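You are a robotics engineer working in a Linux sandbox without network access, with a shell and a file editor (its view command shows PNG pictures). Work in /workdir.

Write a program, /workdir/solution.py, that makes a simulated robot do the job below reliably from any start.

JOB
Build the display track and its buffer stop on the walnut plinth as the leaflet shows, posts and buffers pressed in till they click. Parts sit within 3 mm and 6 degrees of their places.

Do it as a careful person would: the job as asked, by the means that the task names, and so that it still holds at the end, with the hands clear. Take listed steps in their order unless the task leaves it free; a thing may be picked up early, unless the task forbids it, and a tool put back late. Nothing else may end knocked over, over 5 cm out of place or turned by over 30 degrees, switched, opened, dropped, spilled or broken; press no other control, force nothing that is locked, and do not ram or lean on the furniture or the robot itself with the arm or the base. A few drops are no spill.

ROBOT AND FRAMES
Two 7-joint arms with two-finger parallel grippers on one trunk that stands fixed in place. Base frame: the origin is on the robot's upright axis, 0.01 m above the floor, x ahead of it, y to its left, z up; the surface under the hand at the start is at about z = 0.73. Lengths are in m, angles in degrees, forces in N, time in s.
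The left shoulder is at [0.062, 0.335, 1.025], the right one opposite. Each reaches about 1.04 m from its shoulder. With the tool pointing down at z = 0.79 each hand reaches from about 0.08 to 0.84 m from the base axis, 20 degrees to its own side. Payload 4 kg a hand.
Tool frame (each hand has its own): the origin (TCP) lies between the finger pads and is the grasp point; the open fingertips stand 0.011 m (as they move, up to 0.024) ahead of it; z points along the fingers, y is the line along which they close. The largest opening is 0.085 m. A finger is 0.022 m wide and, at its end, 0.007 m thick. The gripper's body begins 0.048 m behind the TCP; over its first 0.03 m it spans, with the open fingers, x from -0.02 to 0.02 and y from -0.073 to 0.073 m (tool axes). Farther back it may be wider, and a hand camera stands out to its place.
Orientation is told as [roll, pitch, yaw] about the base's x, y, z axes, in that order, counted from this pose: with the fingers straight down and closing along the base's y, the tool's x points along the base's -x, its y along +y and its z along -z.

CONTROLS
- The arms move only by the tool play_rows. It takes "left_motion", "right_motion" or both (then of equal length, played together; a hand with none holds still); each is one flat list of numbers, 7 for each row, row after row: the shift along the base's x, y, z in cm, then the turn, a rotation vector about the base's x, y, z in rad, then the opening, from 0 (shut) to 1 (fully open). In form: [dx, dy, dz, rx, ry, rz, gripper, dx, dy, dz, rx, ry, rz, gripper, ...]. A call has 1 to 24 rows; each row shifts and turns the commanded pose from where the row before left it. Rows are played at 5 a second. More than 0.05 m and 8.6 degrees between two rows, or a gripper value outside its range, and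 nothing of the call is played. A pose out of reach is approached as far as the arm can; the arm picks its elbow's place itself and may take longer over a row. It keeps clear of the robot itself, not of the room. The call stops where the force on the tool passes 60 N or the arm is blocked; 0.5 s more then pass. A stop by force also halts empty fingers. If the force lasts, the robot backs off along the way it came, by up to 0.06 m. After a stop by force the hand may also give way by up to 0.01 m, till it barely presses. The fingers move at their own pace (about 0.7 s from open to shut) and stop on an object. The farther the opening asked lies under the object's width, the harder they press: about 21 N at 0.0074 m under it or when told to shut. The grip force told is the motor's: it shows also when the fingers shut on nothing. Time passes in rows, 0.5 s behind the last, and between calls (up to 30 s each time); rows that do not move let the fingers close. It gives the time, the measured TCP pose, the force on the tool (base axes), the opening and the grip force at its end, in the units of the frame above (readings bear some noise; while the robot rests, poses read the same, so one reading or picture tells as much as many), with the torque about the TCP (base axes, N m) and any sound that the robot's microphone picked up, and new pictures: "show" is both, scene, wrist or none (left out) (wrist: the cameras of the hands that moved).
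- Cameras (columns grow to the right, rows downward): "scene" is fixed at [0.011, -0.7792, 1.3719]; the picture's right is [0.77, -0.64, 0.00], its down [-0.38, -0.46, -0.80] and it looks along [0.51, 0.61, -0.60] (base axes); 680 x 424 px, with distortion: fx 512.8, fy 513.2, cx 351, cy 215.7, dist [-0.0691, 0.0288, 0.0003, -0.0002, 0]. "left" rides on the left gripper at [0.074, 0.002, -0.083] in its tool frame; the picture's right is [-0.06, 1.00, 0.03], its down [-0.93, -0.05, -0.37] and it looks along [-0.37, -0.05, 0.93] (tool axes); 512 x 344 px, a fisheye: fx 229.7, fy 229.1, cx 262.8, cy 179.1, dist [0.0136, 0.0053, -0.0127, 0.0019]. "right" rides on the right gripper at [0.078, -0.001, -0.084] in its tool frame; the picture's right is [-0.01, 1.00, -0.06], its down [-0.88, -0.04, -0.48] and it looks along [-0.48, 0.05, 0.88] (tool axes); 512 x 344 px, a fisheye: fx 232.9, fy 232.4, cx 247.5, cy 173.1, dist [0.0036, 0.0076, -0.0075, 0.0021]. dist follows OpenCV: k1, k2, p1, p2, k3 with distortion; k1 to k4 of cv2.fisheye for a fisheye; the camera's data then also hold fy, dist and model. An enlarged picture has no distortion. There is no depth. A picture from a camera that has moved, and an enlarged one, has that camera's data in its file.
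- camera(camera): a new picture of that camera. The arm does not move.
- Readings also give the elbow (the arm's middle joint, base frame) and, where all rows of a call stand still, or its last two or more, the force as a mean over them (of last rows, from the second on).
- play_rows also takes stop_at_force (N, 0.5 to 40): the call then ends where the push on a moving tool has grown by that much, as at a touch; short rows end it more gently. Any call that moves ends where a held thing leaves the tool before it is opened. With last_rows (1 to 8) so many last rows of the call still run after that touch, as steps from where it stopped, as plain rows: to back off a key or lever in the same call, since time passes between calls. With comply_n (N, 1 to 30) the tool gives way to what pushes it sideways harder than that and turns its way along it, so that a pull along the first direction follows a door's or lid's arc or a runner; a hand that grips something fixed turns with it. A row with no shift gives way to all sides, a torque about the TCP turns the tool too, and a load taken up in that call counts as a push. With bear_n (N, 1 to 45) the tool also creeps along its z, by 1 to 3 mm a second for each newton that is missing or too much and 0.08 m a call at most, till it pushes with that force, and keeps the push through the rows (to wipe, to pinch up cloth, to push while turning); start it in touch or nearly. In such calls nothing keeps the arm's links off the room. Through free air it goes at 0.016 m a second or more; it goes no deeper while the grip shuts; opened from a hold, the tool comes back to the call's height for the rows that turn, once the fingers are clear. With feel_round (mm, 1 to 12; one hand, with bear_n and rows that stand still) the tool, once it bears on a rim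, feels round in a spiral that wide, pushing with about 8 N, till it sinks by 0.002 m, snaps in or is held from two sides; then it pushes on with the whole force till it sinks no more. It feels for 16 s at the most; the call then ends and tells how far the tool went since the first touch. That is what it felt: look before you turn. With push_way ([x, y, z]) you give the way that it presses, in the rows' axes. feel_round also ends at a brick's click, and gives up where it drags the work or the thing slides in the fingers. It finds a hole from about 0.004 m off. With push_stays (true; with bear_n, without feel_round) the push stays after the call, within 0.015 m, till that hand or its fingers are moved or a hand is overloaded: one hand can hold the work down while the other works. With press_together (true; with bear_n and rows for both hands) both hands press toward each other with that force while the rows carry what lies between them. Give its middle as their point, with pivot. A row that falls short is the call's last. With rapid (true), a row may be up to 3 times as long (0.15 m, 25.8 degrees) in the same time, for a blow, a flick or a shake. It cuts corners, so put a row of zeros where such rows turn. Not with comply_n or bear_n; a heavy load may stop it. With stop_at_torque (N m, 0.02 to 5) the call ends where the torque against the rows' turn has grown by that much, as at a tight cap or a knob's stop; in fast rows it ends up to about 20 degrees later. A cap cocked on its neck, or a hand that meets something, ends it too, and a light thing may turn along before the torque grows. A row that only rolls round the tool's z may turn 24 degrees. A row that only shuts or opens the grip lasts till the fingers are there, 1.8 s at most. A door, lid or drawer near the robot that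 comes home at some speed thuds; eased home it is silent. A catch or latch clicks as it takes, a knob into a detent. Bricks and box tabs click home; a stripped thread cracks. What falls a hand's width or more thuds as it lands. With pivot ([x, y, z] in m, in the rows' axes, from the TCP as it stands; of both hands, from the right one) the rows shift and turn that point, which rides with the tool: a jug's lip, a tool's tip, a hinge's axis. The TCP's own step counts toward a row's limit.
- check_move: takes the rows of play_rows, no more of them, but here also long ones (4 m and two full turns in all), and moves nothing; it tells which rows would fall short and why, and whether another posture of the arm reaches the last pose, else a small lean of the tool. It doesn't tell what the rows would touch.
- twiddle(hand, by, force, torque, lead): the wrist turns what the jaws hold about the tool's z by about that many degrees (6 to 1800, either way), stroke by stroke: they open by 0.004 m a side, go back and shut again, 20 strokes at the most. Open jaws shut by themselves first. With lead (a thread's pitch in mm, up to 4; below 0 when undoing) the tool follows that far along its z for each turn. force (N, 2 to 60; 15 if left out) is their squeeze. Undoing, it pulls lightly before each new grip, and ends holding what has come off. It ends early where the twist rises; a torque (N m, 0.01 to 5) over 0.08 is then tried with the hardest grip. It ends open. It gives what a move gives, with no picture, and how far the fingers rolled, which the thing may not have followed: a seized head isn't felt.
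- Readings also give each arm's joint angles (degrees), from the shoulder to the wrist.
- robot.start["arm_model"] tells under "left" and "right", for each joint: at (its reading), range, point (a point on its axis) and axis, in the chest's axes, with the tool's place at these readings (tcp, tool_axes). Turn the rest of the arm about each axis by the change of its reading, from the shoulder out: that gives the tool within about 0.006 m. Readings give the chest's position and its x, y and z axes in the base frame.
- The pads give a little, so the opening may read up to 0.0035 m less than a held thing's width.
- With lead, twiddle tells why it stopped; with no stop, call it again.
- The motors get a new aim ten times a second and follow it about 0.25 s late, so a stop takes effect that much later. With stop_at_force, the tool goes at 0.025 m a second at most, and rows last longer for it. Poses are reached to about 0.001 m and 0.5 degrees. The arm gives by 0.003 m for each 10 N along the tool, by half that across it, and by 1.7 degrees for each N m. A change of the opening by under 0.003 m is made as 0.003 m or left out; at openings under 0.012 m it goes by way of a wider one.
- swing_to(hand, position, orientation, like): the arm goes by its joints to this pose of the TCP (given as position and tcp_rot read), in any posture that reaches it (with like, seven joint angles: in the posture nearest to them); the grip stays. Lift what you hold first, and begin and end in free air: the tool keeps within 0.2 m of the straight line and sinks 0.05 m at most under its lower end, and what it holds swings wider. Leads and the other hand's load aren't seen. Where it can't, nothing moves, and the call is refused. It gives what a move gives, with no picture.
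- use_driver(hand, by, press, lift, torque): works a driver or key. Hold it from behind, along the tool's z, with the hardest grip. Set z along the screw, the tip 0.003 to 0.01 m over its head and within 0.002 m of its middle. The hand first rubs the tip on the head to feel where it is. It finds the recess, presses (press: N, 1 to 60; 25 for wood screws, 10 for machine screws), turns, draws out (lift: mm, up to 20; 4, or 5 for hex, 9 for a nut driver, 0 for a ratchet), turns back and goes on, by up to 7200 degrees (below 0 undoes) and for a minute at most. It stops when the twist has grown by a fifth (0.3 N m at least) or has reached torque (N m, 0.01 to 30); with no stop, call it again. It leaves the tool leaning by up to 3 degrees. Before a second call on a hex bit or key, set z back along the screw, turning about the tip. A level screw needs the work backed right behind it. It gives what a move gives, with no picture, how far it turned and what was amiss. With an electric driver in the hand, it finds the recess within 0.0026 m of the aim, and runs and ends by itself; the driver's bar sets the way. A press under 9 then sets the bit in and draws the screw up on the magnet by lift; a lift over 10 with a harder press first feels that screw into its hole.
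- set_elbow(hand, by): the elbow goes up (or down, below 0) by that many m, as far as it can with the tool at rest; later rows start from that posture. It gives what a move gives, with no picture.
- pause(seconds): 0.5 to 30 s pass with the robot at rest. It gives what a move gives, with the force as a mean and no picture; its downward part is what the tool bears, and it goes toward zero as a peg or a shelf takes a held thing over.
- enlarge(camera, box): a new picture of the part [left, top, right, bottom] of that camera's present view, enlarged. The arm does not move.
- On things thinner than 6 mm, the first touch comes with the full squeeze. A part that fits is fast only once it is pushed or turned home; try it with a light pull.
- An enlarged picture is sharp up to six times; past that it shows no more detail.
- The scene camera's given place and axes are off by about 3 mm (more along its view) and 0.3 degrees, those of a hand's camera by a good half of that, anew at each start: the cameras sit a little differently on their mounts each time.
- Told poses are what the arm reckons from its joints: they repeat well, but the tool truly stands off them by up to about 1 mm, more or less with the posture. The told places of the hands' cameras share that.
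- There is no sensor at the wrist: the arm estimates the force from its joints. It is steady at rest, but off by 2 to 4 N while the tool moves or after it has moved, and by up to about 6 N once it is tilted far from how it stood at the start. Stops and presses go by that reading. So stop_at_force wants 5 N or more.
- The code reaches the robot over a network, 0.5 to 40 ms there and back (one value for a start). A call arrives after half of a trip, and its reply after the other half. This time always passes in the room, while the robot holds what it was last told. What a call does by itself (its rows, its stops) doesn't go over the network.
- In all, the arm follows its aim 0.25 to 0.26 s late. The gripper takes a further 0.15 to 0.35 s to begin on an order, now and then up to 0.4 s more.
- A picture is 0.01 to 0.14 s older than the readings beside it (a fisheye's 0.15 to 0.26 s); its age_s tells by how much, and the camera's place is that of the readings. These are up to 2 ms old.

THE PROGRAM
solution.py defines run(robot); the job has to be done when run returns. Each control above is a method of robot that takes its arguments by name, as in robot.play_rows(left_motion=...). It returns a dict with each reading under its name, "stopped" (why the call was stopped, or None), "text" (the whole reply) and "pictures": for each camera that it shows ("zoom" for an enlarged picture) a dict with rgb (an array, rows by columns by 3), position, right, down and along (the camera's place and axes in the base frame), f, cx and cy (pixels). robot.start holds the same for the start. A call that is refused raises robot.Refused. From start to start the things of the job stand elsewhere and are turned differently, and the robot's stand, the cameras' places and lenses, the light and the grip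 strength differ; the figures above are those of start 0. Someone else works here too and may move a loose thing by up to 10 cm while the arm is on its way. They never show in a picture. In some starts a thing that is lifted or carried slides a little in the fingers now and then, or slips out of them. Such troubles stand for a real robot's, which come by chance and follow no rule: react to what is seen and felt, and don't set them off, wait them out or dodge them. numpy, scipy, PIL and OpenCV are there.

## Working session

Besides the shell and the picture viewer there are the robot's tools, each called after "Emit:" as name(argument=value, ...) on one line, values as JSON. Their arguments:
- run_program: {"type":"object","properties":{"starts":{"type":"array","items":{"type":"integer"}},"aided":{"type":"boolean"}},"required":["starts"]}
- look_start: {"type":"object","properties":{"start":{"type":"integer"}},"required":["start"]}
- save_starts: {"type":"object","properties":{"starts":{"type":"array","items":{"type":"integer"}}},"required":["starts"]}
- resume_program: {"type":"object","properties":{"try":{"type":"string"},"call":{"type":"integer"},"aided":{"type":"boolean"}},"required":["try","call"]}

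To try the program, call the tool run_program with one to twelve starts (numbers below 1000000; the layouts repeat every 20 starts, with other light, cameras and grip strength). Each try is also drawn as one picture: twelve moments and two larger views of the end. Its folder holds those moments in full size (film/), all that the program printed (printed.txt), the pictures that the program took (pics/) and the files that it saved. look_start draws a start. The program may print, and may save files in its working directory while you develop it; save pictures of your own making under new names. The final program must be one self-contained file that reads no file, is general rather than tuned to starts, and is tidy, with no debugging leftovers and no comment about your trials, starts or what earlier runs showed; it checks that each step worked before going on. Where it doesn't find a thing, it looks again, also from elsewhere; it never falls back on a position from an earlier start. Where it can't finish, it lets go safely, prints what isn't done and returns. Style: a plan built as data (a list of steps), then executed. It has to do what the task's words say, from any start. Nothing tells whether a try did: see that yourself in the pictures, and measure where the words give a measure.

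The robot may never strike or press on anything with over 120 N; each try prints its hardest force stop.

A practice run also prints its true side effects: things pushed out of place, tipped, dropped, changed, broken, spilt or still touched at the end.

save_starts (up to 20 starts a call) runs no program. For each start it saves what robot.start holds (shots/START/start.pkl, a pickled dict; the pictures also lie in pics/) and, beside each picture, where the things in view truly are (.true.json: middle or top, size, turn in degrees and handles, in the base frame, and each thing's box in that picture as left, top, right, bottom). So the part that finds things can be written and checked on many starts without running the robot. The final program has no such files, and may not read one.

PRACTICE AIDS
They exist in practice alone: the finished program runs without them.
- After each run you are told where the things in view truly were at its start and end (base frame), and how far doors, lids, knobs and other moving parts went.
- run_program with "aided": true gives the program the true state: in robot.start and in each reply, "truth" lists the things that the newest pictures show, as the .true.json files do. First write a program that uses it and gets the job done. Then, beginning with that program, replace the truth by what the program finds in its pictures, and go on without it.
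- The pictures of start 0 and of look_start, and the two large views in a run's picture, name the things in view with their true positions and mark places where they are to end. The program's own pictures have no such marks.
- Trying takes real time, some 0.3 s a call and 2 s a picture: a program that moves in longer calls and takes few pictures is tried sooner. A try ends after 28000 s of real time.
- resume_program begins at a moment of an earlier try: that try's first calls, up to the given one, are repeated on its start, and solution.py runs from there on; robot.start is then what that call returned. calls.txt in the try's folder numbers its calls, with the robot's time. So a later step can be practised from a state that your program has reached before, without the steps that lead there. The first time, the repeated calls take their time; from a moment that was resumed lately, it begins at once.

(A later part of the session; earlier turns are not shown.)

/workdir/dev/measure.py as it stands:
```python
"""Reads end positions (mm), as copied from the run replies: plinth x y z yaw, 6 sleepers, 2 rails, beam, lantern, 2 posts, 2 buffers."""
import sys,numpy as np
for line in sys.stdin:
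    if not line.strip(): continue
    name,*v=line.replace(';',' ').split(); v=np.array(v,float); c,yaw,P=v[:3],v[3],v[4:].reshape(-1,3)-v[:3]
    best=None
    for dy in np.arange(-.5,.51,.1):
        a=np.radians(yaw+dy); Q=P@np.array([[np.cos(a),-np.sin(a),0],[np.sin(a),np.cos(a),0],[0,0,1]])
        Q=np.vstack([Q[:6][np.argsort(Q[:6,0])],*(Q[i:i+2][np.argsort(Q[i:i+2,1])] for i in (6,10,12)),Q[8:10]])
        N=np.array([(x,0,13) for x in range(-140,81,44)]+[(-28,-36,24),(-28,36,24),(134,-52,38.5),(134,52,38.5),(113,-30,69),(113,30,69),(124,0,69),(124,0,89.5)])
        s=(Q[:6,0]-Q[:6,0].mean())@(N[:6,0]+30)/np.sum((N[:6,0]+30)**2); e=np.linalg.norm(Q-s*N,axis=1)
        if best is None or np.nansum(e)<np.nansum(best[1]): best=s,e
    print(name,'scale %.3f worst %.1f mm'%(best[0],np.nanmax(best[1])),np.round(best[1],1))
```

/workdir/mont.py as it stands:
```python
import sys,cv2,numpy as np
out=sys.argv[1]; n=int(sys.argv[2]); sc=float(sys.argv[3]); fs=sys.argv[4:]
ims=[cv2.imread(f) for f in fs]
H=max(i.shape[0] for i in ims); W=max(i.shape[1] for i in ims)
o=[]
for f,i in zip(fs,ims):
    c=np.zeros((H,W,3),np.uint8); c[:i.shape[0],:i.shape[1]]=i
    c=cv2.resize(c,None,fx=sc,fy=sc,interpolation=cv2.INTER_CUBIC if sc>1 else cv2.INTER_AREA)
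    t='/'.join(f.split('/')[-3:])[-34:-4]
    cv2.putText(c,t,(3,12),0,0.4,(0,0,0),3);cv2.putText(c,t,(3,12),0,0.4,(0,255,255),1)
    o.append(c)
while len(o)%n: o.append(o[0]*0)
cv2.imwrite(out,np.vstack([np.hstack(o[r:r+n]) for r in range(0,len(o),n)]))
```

View /tmp/m232.png

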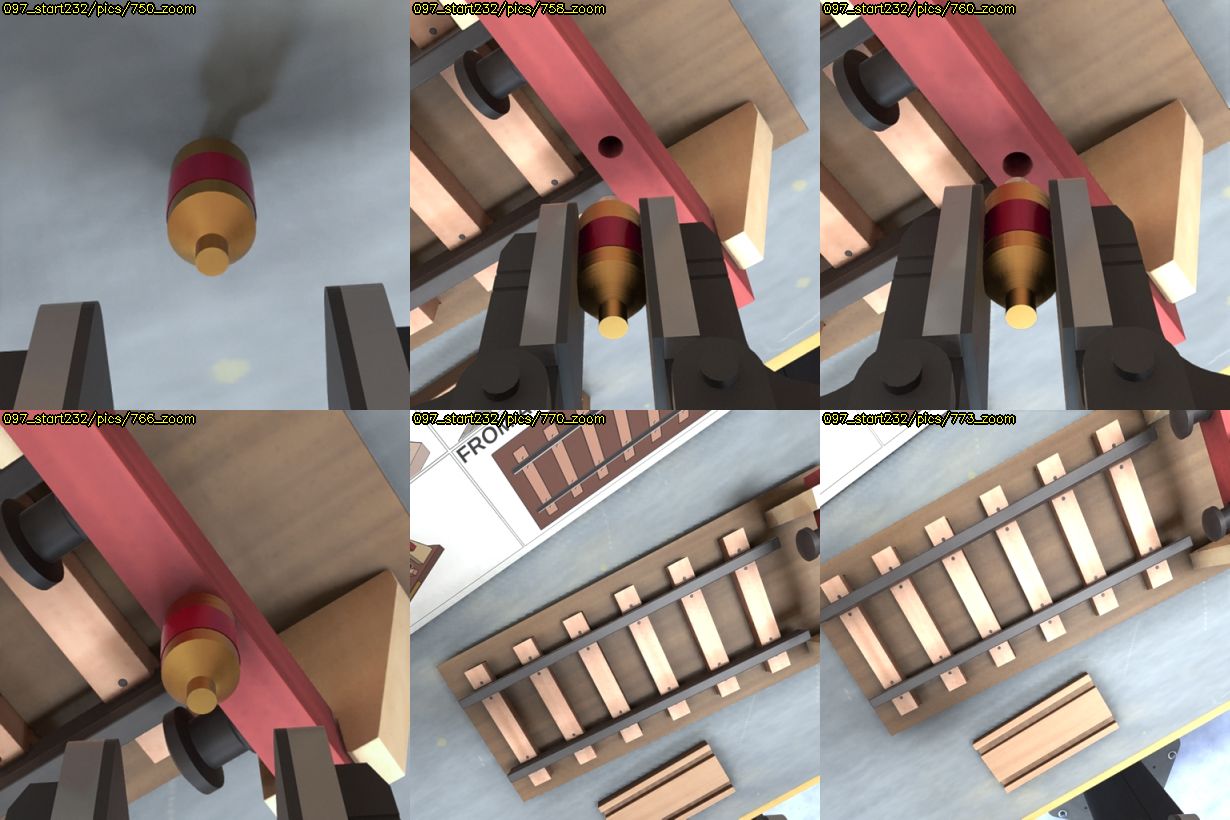

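Emit:
run_program(starts=[236,237,238,239,240,241,242])

```text
start 236: the program ran to its end; ended at 790 s after 538 calls; force stops 0; side effects: none; picture: runs/098_start236/film.png
truly, at the start (base frame, m): walnut track plinth middle [0.625, 0.082, 0.75], turned -76.0 degrees; oak sleeper middle [0.455, 0.174, 0.748], turned 180.0 degrees; oak sleeper middle [0.437, 0.315, 0.748], turned -88.0 degrees; oak sleeper middle [0.424, 0.395, 0.748], turned 85.0 degrees; oak sleeper middle [0.549, 0.263, 0.748], turned 104.0 degrees; oak sleeper middle [0.537, 0.461, 0.748], turned 138.0 degrees; oak sleeper middle [0.648, 0.355, 0.748], turned 83.0 degrees; black rail middle [0.474, -0.034, 0.755], turned -68.0 degrees; black rail middle [0.507, -0.02, 0.755], turned -68.0 degrees; red stop beam middle [0.572, -0.357, 0.747], turned 48.0 degrees; brass stop lantern middle [0.609, -0.226, 0.758], turned 172.0 degrees; buffer stop post middle [0.69, -0.265, 0.783], turned 108.0 degrees; buffer stop post middle [0.741, -0.248, 0.783], turned 108.0 degrees; black buffer middle [0.566, -0.185, 0.748], turned -29.0 degrees; black buffer middle [0.572, -0.256, 0.748], turned 87.0 degrees; grooved rail holder middle [0.491, -0.027, 0.747], turned -68.0 degrees
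truly, at the end (base frame, m): walnut track plinth middle [0.624, 0.082, 0.75], turned -76.0 degrees; oak sleeper middle [0.633, 0.049, 0.763], turned -76.0 degrees; oak sleeper middle [0.592, 0.211, 0.763], turned -76.0 degrees; oak sleeper middle [0.602, 0.17, 0.763], turned 104.0 degrees; oak sleeper middle [0.612, 0.13, 0.763], turned 104.0 degrees; oak sleeper middle [0.643, 0.008, 0.763], turned -76.0 degrees; oak sleeper middle [0.623, 0.089, 0.763], turned 104.0 degrees; black rail middle [0.584, 0.1, 0.773], turned -76.0 degrees; black rail middle [0.651, 0.117, 0.773], turned -76.0 degrees; red stop beam middle [0.653, -0.032, 0.816], turned -166.0 degrees; brass stop lantern middle [0.653, -0.032, 0.836], turned -32.0 degrees; buffer stop post middle [0.704, -0.03, 0.787], turned -76.0 degrees; buffer stop post middle [0.608, -0.054, 0.787], turned -76.0 degrees; black buffer middle [0.678, -0.014, 0.816], turned 13.0 degrees; black buffer middle [0.623, -0.029, 0.816], turned 19.0 degrees; black pin cap middle [0.356, 0.515, 0.748], turned -72.0 degrees

start 237: the program ran to its end; ended at 927 s after 655 calls; force stops 0; side effects: none; picture: runs/098_start237/film.png
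truly, at the start (base frame, m): walnut track plinth middle [0.563, 0.113, 0.752], turned -76.0 degrees; oak sleeper middle [0.631, 0.367, 0.75], turned 85.0 degrees; oak sleeper middle [0.402, 0.36, 0.75], turned 99.0 degrees; oak sleeper middle [0.495, -0.132, 0.75], turned -155.0 degrees; oak sleeper middle [0.513, 0.415, 0.75], turned -178.0 degrees; oak sleeper middle [0.51, 0.314, 0.75], turned -82.0 degrees; oak sleeper middle [0.63, 0.538, 0.75], turned -9.0 degrees; black rail middle [0.432, 0.051, 0.756], turned -76.0 degrees; black rail middle [0.466, 0.059, 0.756], turned -76.0 degrees; red stop beam middle [0.41, 0.462, 0.749], turned 86.0 degrees; brass stop lantern middle [0.82, -0.098, 0.76], turned -66.0 degrees; buffer stop post middle [0.671, -0.154, 0.784], turned 84.0 degrees; buffer stop post middle [0.723, -0.16, 0.784], turned 84.0 degrees; black buffer middle [0.464, -0.178, 0.75], turned -88.0 degrees; black buffer middle [0.831, -0.154, 0.75], turned 12.0 degrees; grooved rail holder middle [0.449, 0.055, 0.748], turned -76.0 degrees
truly, at the end (base frame, m): walnut track plinth middle [0.564, 0.113, 0.752], turned -76.0 degrees; oak sleeper middle [0.583, 0.041, 0.764], turned -76.0 degrees; oak sleeper middle [0.552, 0.16, 0.764], turned -76.0 degrees; oak sleeper middle [0.573, 0.081, 0.764], turned 104.0 degrees; oak sleeper middle [0.542, 0.2, 0.764], turned 104.0 degrees; oak sleeper middle [0.532, 0.24, 0.764], turned -76.0 degrees; oak sleeper middle [0.562, 0.12, 0.764], turned 104.0 degrees; black rail middle [0.591, 0.147, 0.774], turned -75.0 degrees; black rail middle [0.525, 0.13, 0.774], turned -75.0 degrees; red stop beam middle [0.594, 0.001, 0.816], turned -165.0 degrees; brass stop lantern middle [0.594, 0.001, 0.835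], turned -112.0 degrees; buffer stop post middle [0.643, 0.004, 0.788], turned -76.0 degrees; buffer stop post middle [0.549, -0.02, 0.788], turned -76.0 degrees; black buffer middle [0.618, 0.018, 0.816], turned -167.0 degrees; black buffer middle [0.564, 0.004, 0.816], turned -168.0 degrees; black pin cap middle [0.351, 0.617, 0.75], turned -134.0 degrees

start 238: the program ran to its end; ended at 883 s after 635 calls; force stops 0; side effects: none; picture: runs/098_start238/film.png
truly, at the start (base frame, m): walnut track plinth middle [0.485, 0.13, 0.752], turned -86.0 degrees; oak sleeper middle [0.402, -0.147, 0.75], turned -16.0 degrees; oak sleeper middle [0.482, 0.5, 0.75], turned -74.0 degrees; oak sleeper middle [0.663, 0.46, 0.75], turned 19.0 degrees; oak sleeper middle [0.528, 0.4, 0.75], turned 104.0 degrees; oak sleeper middle [0.384, 0.609, 0.75], turned 32.0 degrees; oak sleeper middle [0.296, 0.494, 0.75], turned -137.0 degrees; black rail middle [0.359, 0.05, 0.757], turned -86.0 degrees; black rail middle [0.395, 0.052, 0.757], turned -86.0 degrees; red stop beam middle [0.388, 0.367, 0.749], turned -14.0 degrees; brass stop lantern middle [0.688, -0.213, 0.76], turned -15.0 degrees; buffer stop post middle [0.509, -0.116, 0.785], turned 109.0 degrees; buffer stop post middle [0.559, -0.099, 0.785], turned 109.0 degrees; black buffer middle [0.663, -0.233, 0.75], turned -30.0 degrees; black buffer middle [0.369, -0.145, 0.75], turned -65.0 degrees; walnut valve chest middle [0.452, 0.649, 0.762], turned -29.0 degrees
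truly, at the end (base frame, m): walnut track plinth middle [0.485, 0.13, 0.752], turned -86.0 degrees; oak sleeper middle [0.488, 0.096, 0.764], turned 94.0 degrees; oak sleeper middle [0.482, 0.179, 0.764], turned -86.0 degrees; oak sleeper middle [0.49, 0.055, 0.764], turned -86.0 degrees; oak sleeper middle [0.485, 0.138, 0.764], turned -86.0 degrees; oak sleeper middle [0.479, 0.22, 0.764], turned -86.0 degrees; oak sleeper middle [0.476, 0.262, 0.764], turned -86.0 degrees; black rail middle [0.517, 0.159, 0.775], turned -86.0 degrees; black rail middle [0.45, 0.153, 0.775], turned -86.0 degrees; red stop beam middle [0.493, 0.013, 0.817], turned -176.0 degrees; brass stop lantern middle [0.494, 0.013, 0.836], turned 169.0 degrees; buffer stop post middle [0.445, 0.001, 0.788], turned -86.0 degrees; buffer stop post middle [0.543, 0.008, 0.788], turned -86.0 degrees; black buffer middle [0.465, 0.022, 0.817], turned -176.0 degrees; black buffer middle [0.521, 0.026, 0.817], turned -177.0 degrees; black pin cap middle [0.236, 0.643, 0.75], turned -45.0 degrees
sleeper 2: the fingers did not get hold of the part

start 239: the program ran to its end; ended at 936 s after 693 calls; force stops 0; side effects: none; picture: runs/098_start239/film.png
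truly, at the start (base frame, m): walnut track plinth middle [0.495, -0.182, 0.752], turned -104.0 degrees; oak sleeper middle [0.458, 0.118, 0.75], turned 50.0 degrees; oak sleeper middle [0.62, 0.205, 0.75], turned 53.0 degrees; oak sleeper middle [0.495, 0.23, 0.75], turned -16.0 degrees; oak sleeper middle [0.628, 0.059, 0.75], turned -103.0 degrees; oak sleeper middle [0.742, 0.116, 0.75], turned -22.0 degrees; oak sleeper middle [0.624, 0.148, 0.75], turned -102.0 degrees; black rail middle [0.346, -0.12, 0.757], turned -95.0 degrees; black rail middle [0.384, -0.123, 0.757], turned -95.0 degrees; red stop beam middle [0.273, -0.487, 0.749], turned 91.0 degrees; brass stop lantern middle [0.329, -0.512, 0.761], turned 140.0 degrees; buffer stop post middle [0.404, -0.438, 0.787], turned 104.0 degrees; buffer stop post middle [0.459, -0.425, 0.787], turned 104.0 degrees; black buffer middle [0.336, -0.309, 0.751], turned -106.0 degrees; black buffer middle [0.575, -0.542, 0.75], turned -27.0 degrees; buffer parts holder middle [0.438, -0.459, 0.75], turned -76.0 degrees
truly, at the end (base frame, m): walnut track plinth middle [0.495, -0.182, 0.752], turned -103.0 degrees; oak sleeper middle [0.529, -0.044, 0.766], turned 76.0 degrees; oak sleeper middle [0.497, -0.174, 0.766], turned 76.0 degrees; oak sleeper middle [0.486, -0.218, 0.766], turned -104.0 degrees; oak sleeper middle [0.518, -0.087, 0.766], turned -104.0 degrees; oak sleeper middle [0.476, -0.261, 0.766], turned -104.0 degrees; oak sleeper middle [0.508, -0.131, 0.766], turned -104.0 degrees; black rail middle [0.537, -0.163, 0.777], turned -104.0 degrees; black rail middle [0.466, -0.146, 0.777], turned -104.0 degrees; red stop beam middle [0.466, -0.304, 0.822], turned 167.0 degrees; brass stop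 lantern middle [0.466, -0.303, 0.843], turned 127.0 degrees; buffer stop post middle [0.412, -0.302, 0.791], turned -103.0 degrees; buffer stop post middle [0.515, -0.326, 0.792], turned -103.0 degrees; black buffer middle [0.498, -0.3, 0.822], turned 166.0 degrees; black buffer middle [0.439, -0.286, 0.822], turned 165.0 degrees; buffer parts holder middle [0.438, -0.459, 0.75], turned -76.0 degrees
sleeper 3: the sleeper slipped out of the fingers

start 240: the program ran to its end; ended at 835 s after 588 calls; force stops 0; side effects: none; picture: runs/098_start240/film.png
truly, at the start (base frame, m): walnut track plinth middle [0.501, -0.116, 0.741], turned -98.0 degrees; oak sleeper middle [0.406, 0.111, 0.738], turned -100.0 degrees; oak sleeper middle [0.481, 0.221, 0.738], turned -37.0 degrees; oak sleeper middle [0.532, 0.307, 0.738], turned 94.0 degrees; oak sleeper middle [0.369, 0.214, 0.738], turned 47.0 degrees; oak sleeper middle [0.399, 0.286, 0.738], turned 75.0 degrees; oak sleeper middle [0.722, 0.139, 0.738], turned 98.0 degrees; black rail middle [0.365, -0.056, 0.746], turned -98.0 degrees; black rail middle [0.404, -0.067, 0.746], turned -98.0 degrees; red stop beam middle [0.385, -0.458, 0.737], turned -43.0 degrees; brass stop lantern middle [0.708, -0.364, 0.75], turned -35.0 degrees; buffer stop post middle [0.49, -0.368, 0.777], turned 78.0 degrees; buffer stop post middle [0.548, -0.38, 0.777], turned 78.0 degrees; black buffer middle [0.44, -0.33, 0.739], turned 36.0 degrees; black buffer middle [0.339, -0.275, 0.738], turned -134.0 degrees; grooved rail holder middle [0.384, -0.064, 0.736], turned -98.0 degrees
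truly, at the end (base frame, m): walnut track plinth middle [0.503, -0.117, 0.741], turned -99.0 degrees; oak sleeper middle [0.511, -0.063, 0.754], turned -99.0 degrees; oak sleeper middle [0.524, 0.029, 0.754], turned -98.0 degrees; oak sleeper middle [0.49, -0.201, 0.754], turned -99.0 degrees; oak sleeper middle [0.504, -0.109, 0.754], turned 81.0 degrees; oak sleeper middle [0.518, -0.017, 0.754], turned 82.0 degrees; oak sleeper middle [0.497, -0.155, 0.754], turned -99.0 degrees; black rail middle [0.545, -0.094, 0.766], turned -98.0 degrees; black rail middle [0.469, -0.082, 0.766], turned -98.0 degrees; red stop beam middle [0.484, -0.247, 0.813], turned 172.0 degrees; brass stop lantern middle [0.484, -0.247, 0.835], turned -133.0 degrees; buffer stop post middle [0.536, -0.265, 0.781], turned -99.0 degrees; buffer stop post middle [0.428, -0.249, 0.781], turned -99.0 degrees; black buffer middle [0.455, -0.23, 0.813], turned -9.0 degrees; black buffer middle [0.517, -0.239, 0.813], turned -8.0 degrees; walnut piston crosshead middle [0.373, 0.587, 0.751], turned -60.0 degrees

start 241: the program ran to its end; ended at 796 s after 549 calls; force stops 0; side effects: none; picture: runs/098_start241/film.png
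truly, at the start (base frame, m): walnut track plinth middle [0.439, 0.038, 0.744], turned -78.0 degrees; oak sleeper middle [0.538, 0.383, 0.742], turned 32.0 degrees; oak sleeper middle [0.309, 0.286, 0.742], turned -125.0 degrees; oak sleeper middle [0.279, 0.472, 0.742], turned 73.0 degrees; oak sleeper middle [0.396, 0.41, 0.742], turned -7.0 degrees; oak sleeper middle [0.523, 0.463, 0.742], turned 89.0 degrees; oak sleeper middle [0.455, 0.282, 0.742], turned 39.0 degrees; black rail middle [0.3, 0.04, 0.749], turned -73.0 degrees; black rail middle [0.334, 0.051, 0.749], turned -73.0 degrees; red stop beam middle [0.412, -0.31, 0.741], turned 15.0 degrees; brass stop lantern middle [0.339, -0.108, 0.752], turned -72.0 degrees; buffer stop post middle [0.52, -0.215, 0.777], turned 101.0 degrees; buffer stop post middle [0.573, -0.205, 0.777], turned 101.0 degrees; black buffer middle [0.441, -0.178, 0.742], turned -2.0 degrees; black buffer middle [0.63, -0.301, 0.742], turned 161.0 degrees; buffer parts holder middle [0.552, -0.236, 0.742], turned -79.0 degrees
truly, at the end (base frame, m): walnut track plinth middle [0.439, 0.037, 0.744], turned -78.0 degrees; oak sleeper middle [0.438, 0.045, 0.757], turned 102.0 degrees; oak sleeper middle [0.447, 0.003, 0.757], turned 102.0 degrees; oak sleeper middle [0.455, -0.038, 0.757], turned 102.0 degrees; oak sleeper middle [0.412, 0.169, 0.757], turned -78.0 degrees; oak sleeper middle [0.429, 0.086, 0.757], turned 102.0 degrees; oak sleeper middle [0.42, 0.127, 0.757], turned 102.0 degrees; black rail middle [0.468, 0.07, 0.767], turned -78.0 degrees; black rail middle [0.4, 0.056, 0.767], turned -78.0 degrees; red stop beam middle [0.464, -0.079, 0.81], turned -168.0 degrees; brass stop lantern middle [0.464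, -0.079, 0.83], turned -118.0 degrees; buffer stop post middle [0.417, -0.099, 0.781], turned -78.0 degrees; buffer stop post middle [0.515, -0.078, 0.781], turned -78.0 degrees; black buffer middle [0.434, -0.074, 0.81], turned 13.0 degrees; black pin cap middle [0.29, 0.553, 0.742], turned -127.0 degrees; walnut valve chest middle [0.419, 0.608, 0.754], turned -24.0 degrees

start 242: the program ran to its end; ended at 937 s after 700 calls; force stops 0; side effects: none; picture: runs/098_start242/film.png
truly, at the start (base frame, m): walnut track plinth middle [0.598, 0.121, 0.759], turned -79.0 degrees; oak sleeper middle [0.529, 0.376, 0.757], turned -156.0 degrees; oak sleeper middle [0.528, -0.151, 0.757], turned -143.0 degrees; oak sleeper middle [0.424, 0.377, 0.757], turned -89.0 degrees; oak sleeper middle [0.39, 0.466, 0.757], turned -79.0 degrees; oak sleeper middle [0.519, 0.497, 0.757], turned 113.0 degrees; oak sleeper middle [0.712, 0.378, 0.757], turned -76.0 degrees; black rail middle [0.445, 0.049, 0.764], turned -70.0 degrees; black rail middle [0.482, 0.063, 0.764], turned -70.0 degrees; red stop beam middle [0.68, 0.456, 0.756], turned 6.0 degrees; brass stop lantern middle [0.848, -0.12, 0.768], turned -137.0 degrees; buffer stop post middle [0.646, -0.194, 0.795], turned 109.0 degrees; buffer stop post middle [0.701, -0.175, 0.795], turned 109.0 degrees; black buffer middle [0.602, -0.26, 0.757], turned -17.0 degrees; black buffer middle [0.544, -0.257, 0.757], turned 88.0 degrees; grooved rail holder middle [0.463, 0.056, 0.755], turned -70.0 degrees
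truly, at the end (base frame, m): walnut track plinth middle [0.601, 0.119, 0.759], turned -79.0 degrees; oak sleeper middle [0.6, 0.127, 0.772], turned -79.0 degrees; oak sleeper middle [0.608, 0.082, 0.772], turned 101.0 degrees; oak sleeper middle [0.573, 0.261, 0.772], turned 101.0 degrees; oak sleeper middle [0.582, 0.217, 0.772], turned 101.0 degrees; oak sleeper middle [0.591, 0.172, 0.772], turned 101.0 degrees; oak sleeper middle [0.617, 0.037, 0.772], turned -79.0 degrees; black rail middle [0.632, 0.154, 0.784], turned -79.0 degrees; black rail middle [0.559, 0.14, 0.784], turned -79.0 degrees; red stop beam middle [0.626, -0.007, 0.83], turned -169.0 degrees; brass stop lantern middle [0.626, -0.007, 0.852], turned -126.0 degrees; buffer stop post middle [0.575, -0.028, 0.799], turned -79.0 degrees; buffer stop post middle [0.681, -0.007, 0.799], turned -79.0 degrees; black buffer middle [0.594, -0.002, 0.83], turned 12.0 degrees; black buffer middle [0.654, 0.011, 0.83], turned -170.0 degrees; black pin cap middle [0.382, 0.565, 0.756], turned -65.0 degrees
```

```bash
cd /workdir && cmp solution.py dev/clean_096.py && cmp solution.py runs/098_start242/solution.py && echo "same file" && python3 dev/measure.py <<'E'
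236 624 82 750 -76; 633 49 763; 592 211 763; 602 170 763; 612 130 763; 643 8 763; 623 89 763; 584 100 773; 651 117 773; 653 -32 816; 653 -32 836; 704 -30 787; 608 -54 787; 678 -14 816; 623 -29 816
237 564 113 752 -76; 583 41 764; 552 160 764; 573 81 764; 542 200 764; 532 240 764; 562 120 764; 591 147 774; 525 130 774; 594 1 816; 594 1 835; 643 4 788; 549 -20 788; 618 18 816; 564 4 816
238 485 130 752 -86; 488 96 764; 482 179 764; 490 55 764; 485 138 764; 479 220 764; 476 262 764; 517 159 775; 450 153 775; 493 13 817; 494 13 836; 445 1 788; 543 8 788; 465 22 817; 521 26 817
239 495 -182 752 -103; 529 -44 766; 497 -174 766; 486 -218 766; 518 -87 766; 476 -261 766; 508 -131 766; 537 -163 777; 466 -146 777; 466 -304 822; 466 -303 843; 412 -302 791; 515 -326 792; 498 -300 822; 439 -286 822
240 503 -117 741 -99; 511 -63 754; 524 29 754; 490 -201 754; 504 -109 754; 518 -17 754; 497 -155 754; 545 -94 766; 469 -82 766; 484 -247 813; 484 -247 835; 536 -265 781; 428 -249 781; 455 -230 813; 517 -239 813
241 439 37 744 -78; 438 45 757; 447 3 757; 455 -38 757; 412 169 757; 429 86 757; 420 127 757; 468 70 767; 400 56 767; 464 -79 810; 464 -79 830; 417 -99 781; 515 -78 781; 434 -74 810; nan nan nan
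242 601 119 759 -79; 600 127 772; 608 82 772; 573 261 772; 582 217 772; 591 172 772; 617 37 772; 632 154 784; 559 140 784; 626 -7 830; 626 -7 852; 575 -28 799; 681 -7 799; 594 -2 830; 654 11 830
E
for s in 236 237 238 239 240 241 242; do echo "$s: $(cat runs/098_start$s/printed.txt)"; done
python3 mont.py /tmp/m_ends.png 5 0.62 $(for d in runs/096_start229 runs/097_start23? runs/098_start2??; do ls $d/pics/*.png | tail -3 | head -1; done)
echo ---; grep -nE "open\(|truth|pickle|imwrite|\.save\(|note\(|time\.sleep|start ?[0-9]|trial" solution.py; grep -nE "^(import|from) " solution.py; grep -n "print(" solution.py; awk 'length>120' solution.py | wc -l
```

```text
same file
236 scale 0.950 worst 1.1 mm [1.1 0.9 0.7 1.1 0.9 0.8 0.7 0.9 0.7 1.1 0.4 1.1 0.5 1. ]
237 scale 0.933 worst 1.2 mm [0.9 0.5 0.2 0.3 0.8 0.4 0.4 1.1 0.7 0.7 0.8 0.6 1.1 1.2]
238 scale 0.942 worst 1.2 mm [0.6 0.6 0.6 0.8 0.6 0.5 1.2 0.5 0.6 0.6 0.6 0.3 0.6 0.9]
239 scale 1.017 worst 1.7 mm [1.2 0.8 1.1 0.8 1.  0.8 0.6 0.7 0.3 1.3 0.8 0.9 0.8 1.7]
240 scale 1.057 worst 1.4 mm [1.2 0.8 0.8 0.9 0.9 1.  0.8 0.7 0.8 0.8 1.4 1.3 1.1 0.8]
241 scale 0.961 worst 1.4 mm [1.4 0.6 0.7 0.9 0.9 0.5 0.5 1.  0.4 0.5 1.3 nan 0.6 0.5]
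242 scale 1.039 worst 1.3 mm [0.9 0.6 0.7 0.8 0.7 0.7 0.4 0.8 0.1 0.1 1.  1.3 0.8 0.4]
236: 
237: 
238: sleeper 2: the fingers did not get hold of the part
239: sleeper 3: the sleeper slipped out of the fingers
240: 
241: 
242: 
---
6:import itertools
7:from collections import Counter
8:from contextlib import contextmanager, suppress
9:from copy import copy
10:from dataclasses import dataclass, field, replace
11:from functools import lru_cache, partial
13:import cv2
14:import numpy as np
15:from scipy.linalg import eigvalsh
16:from scipy.spatial import ConvexHull
17:from scipy.spatial.distance import cdist
18:from scipy.spatial.transform import Rotation
19:from scipy.stats import qmc
2670:                print(f"{step.name}: {setback}")
2692:        print(f"Stopped: {setback}. Not done: {', '.join(step.name for step in dict.fromkeys(to_do))}.")
0
```

View /tmp/m_ends.png

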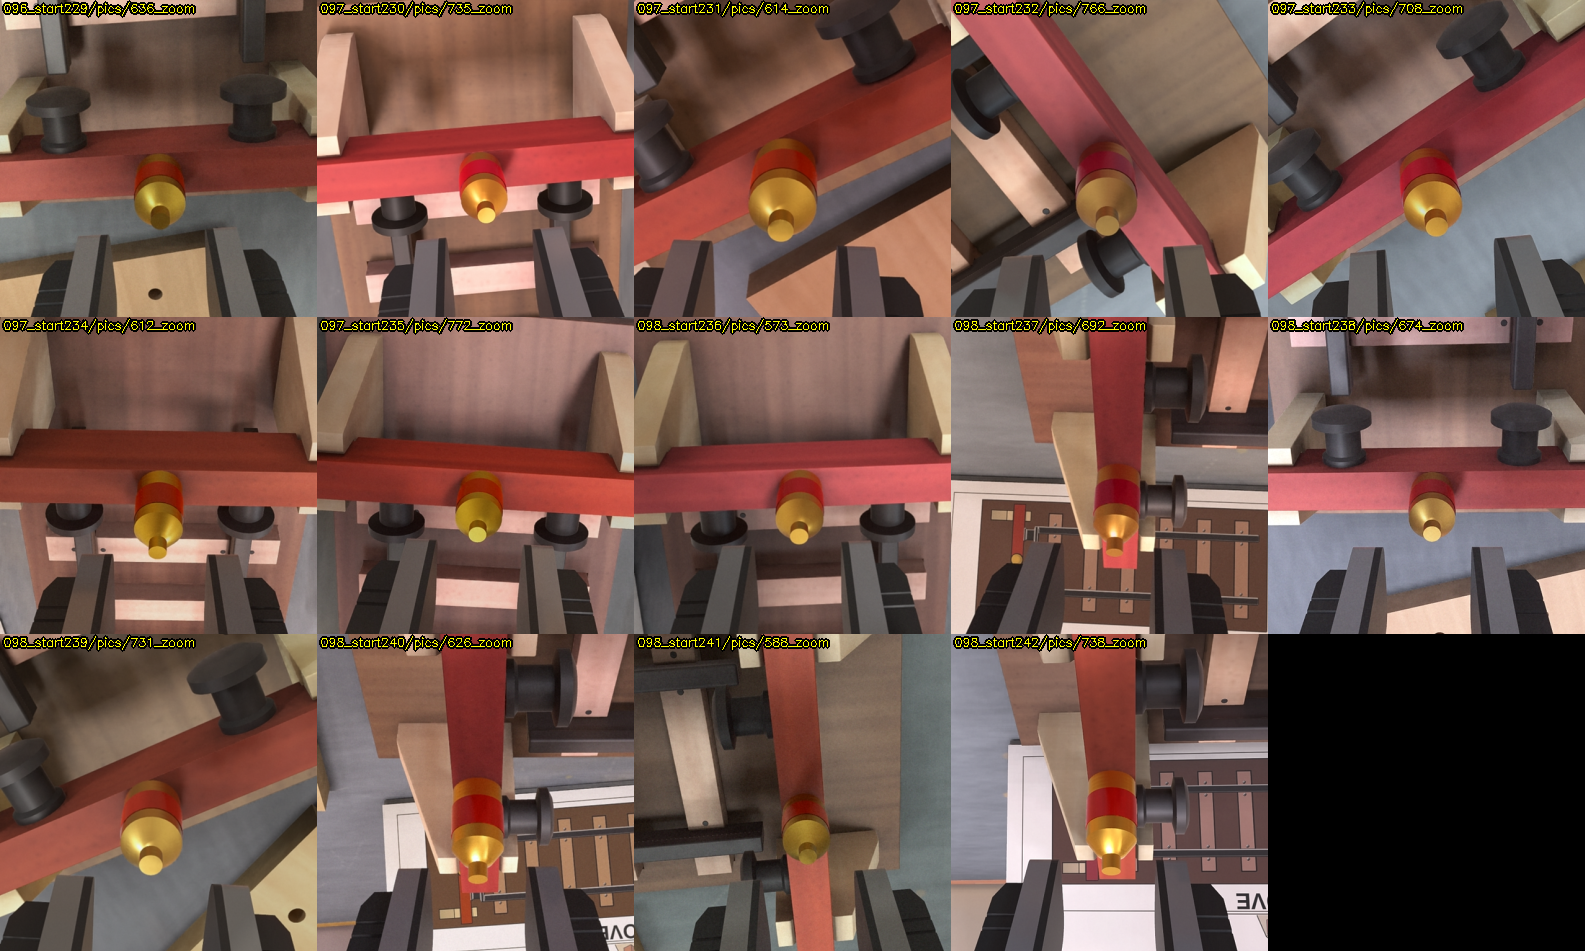

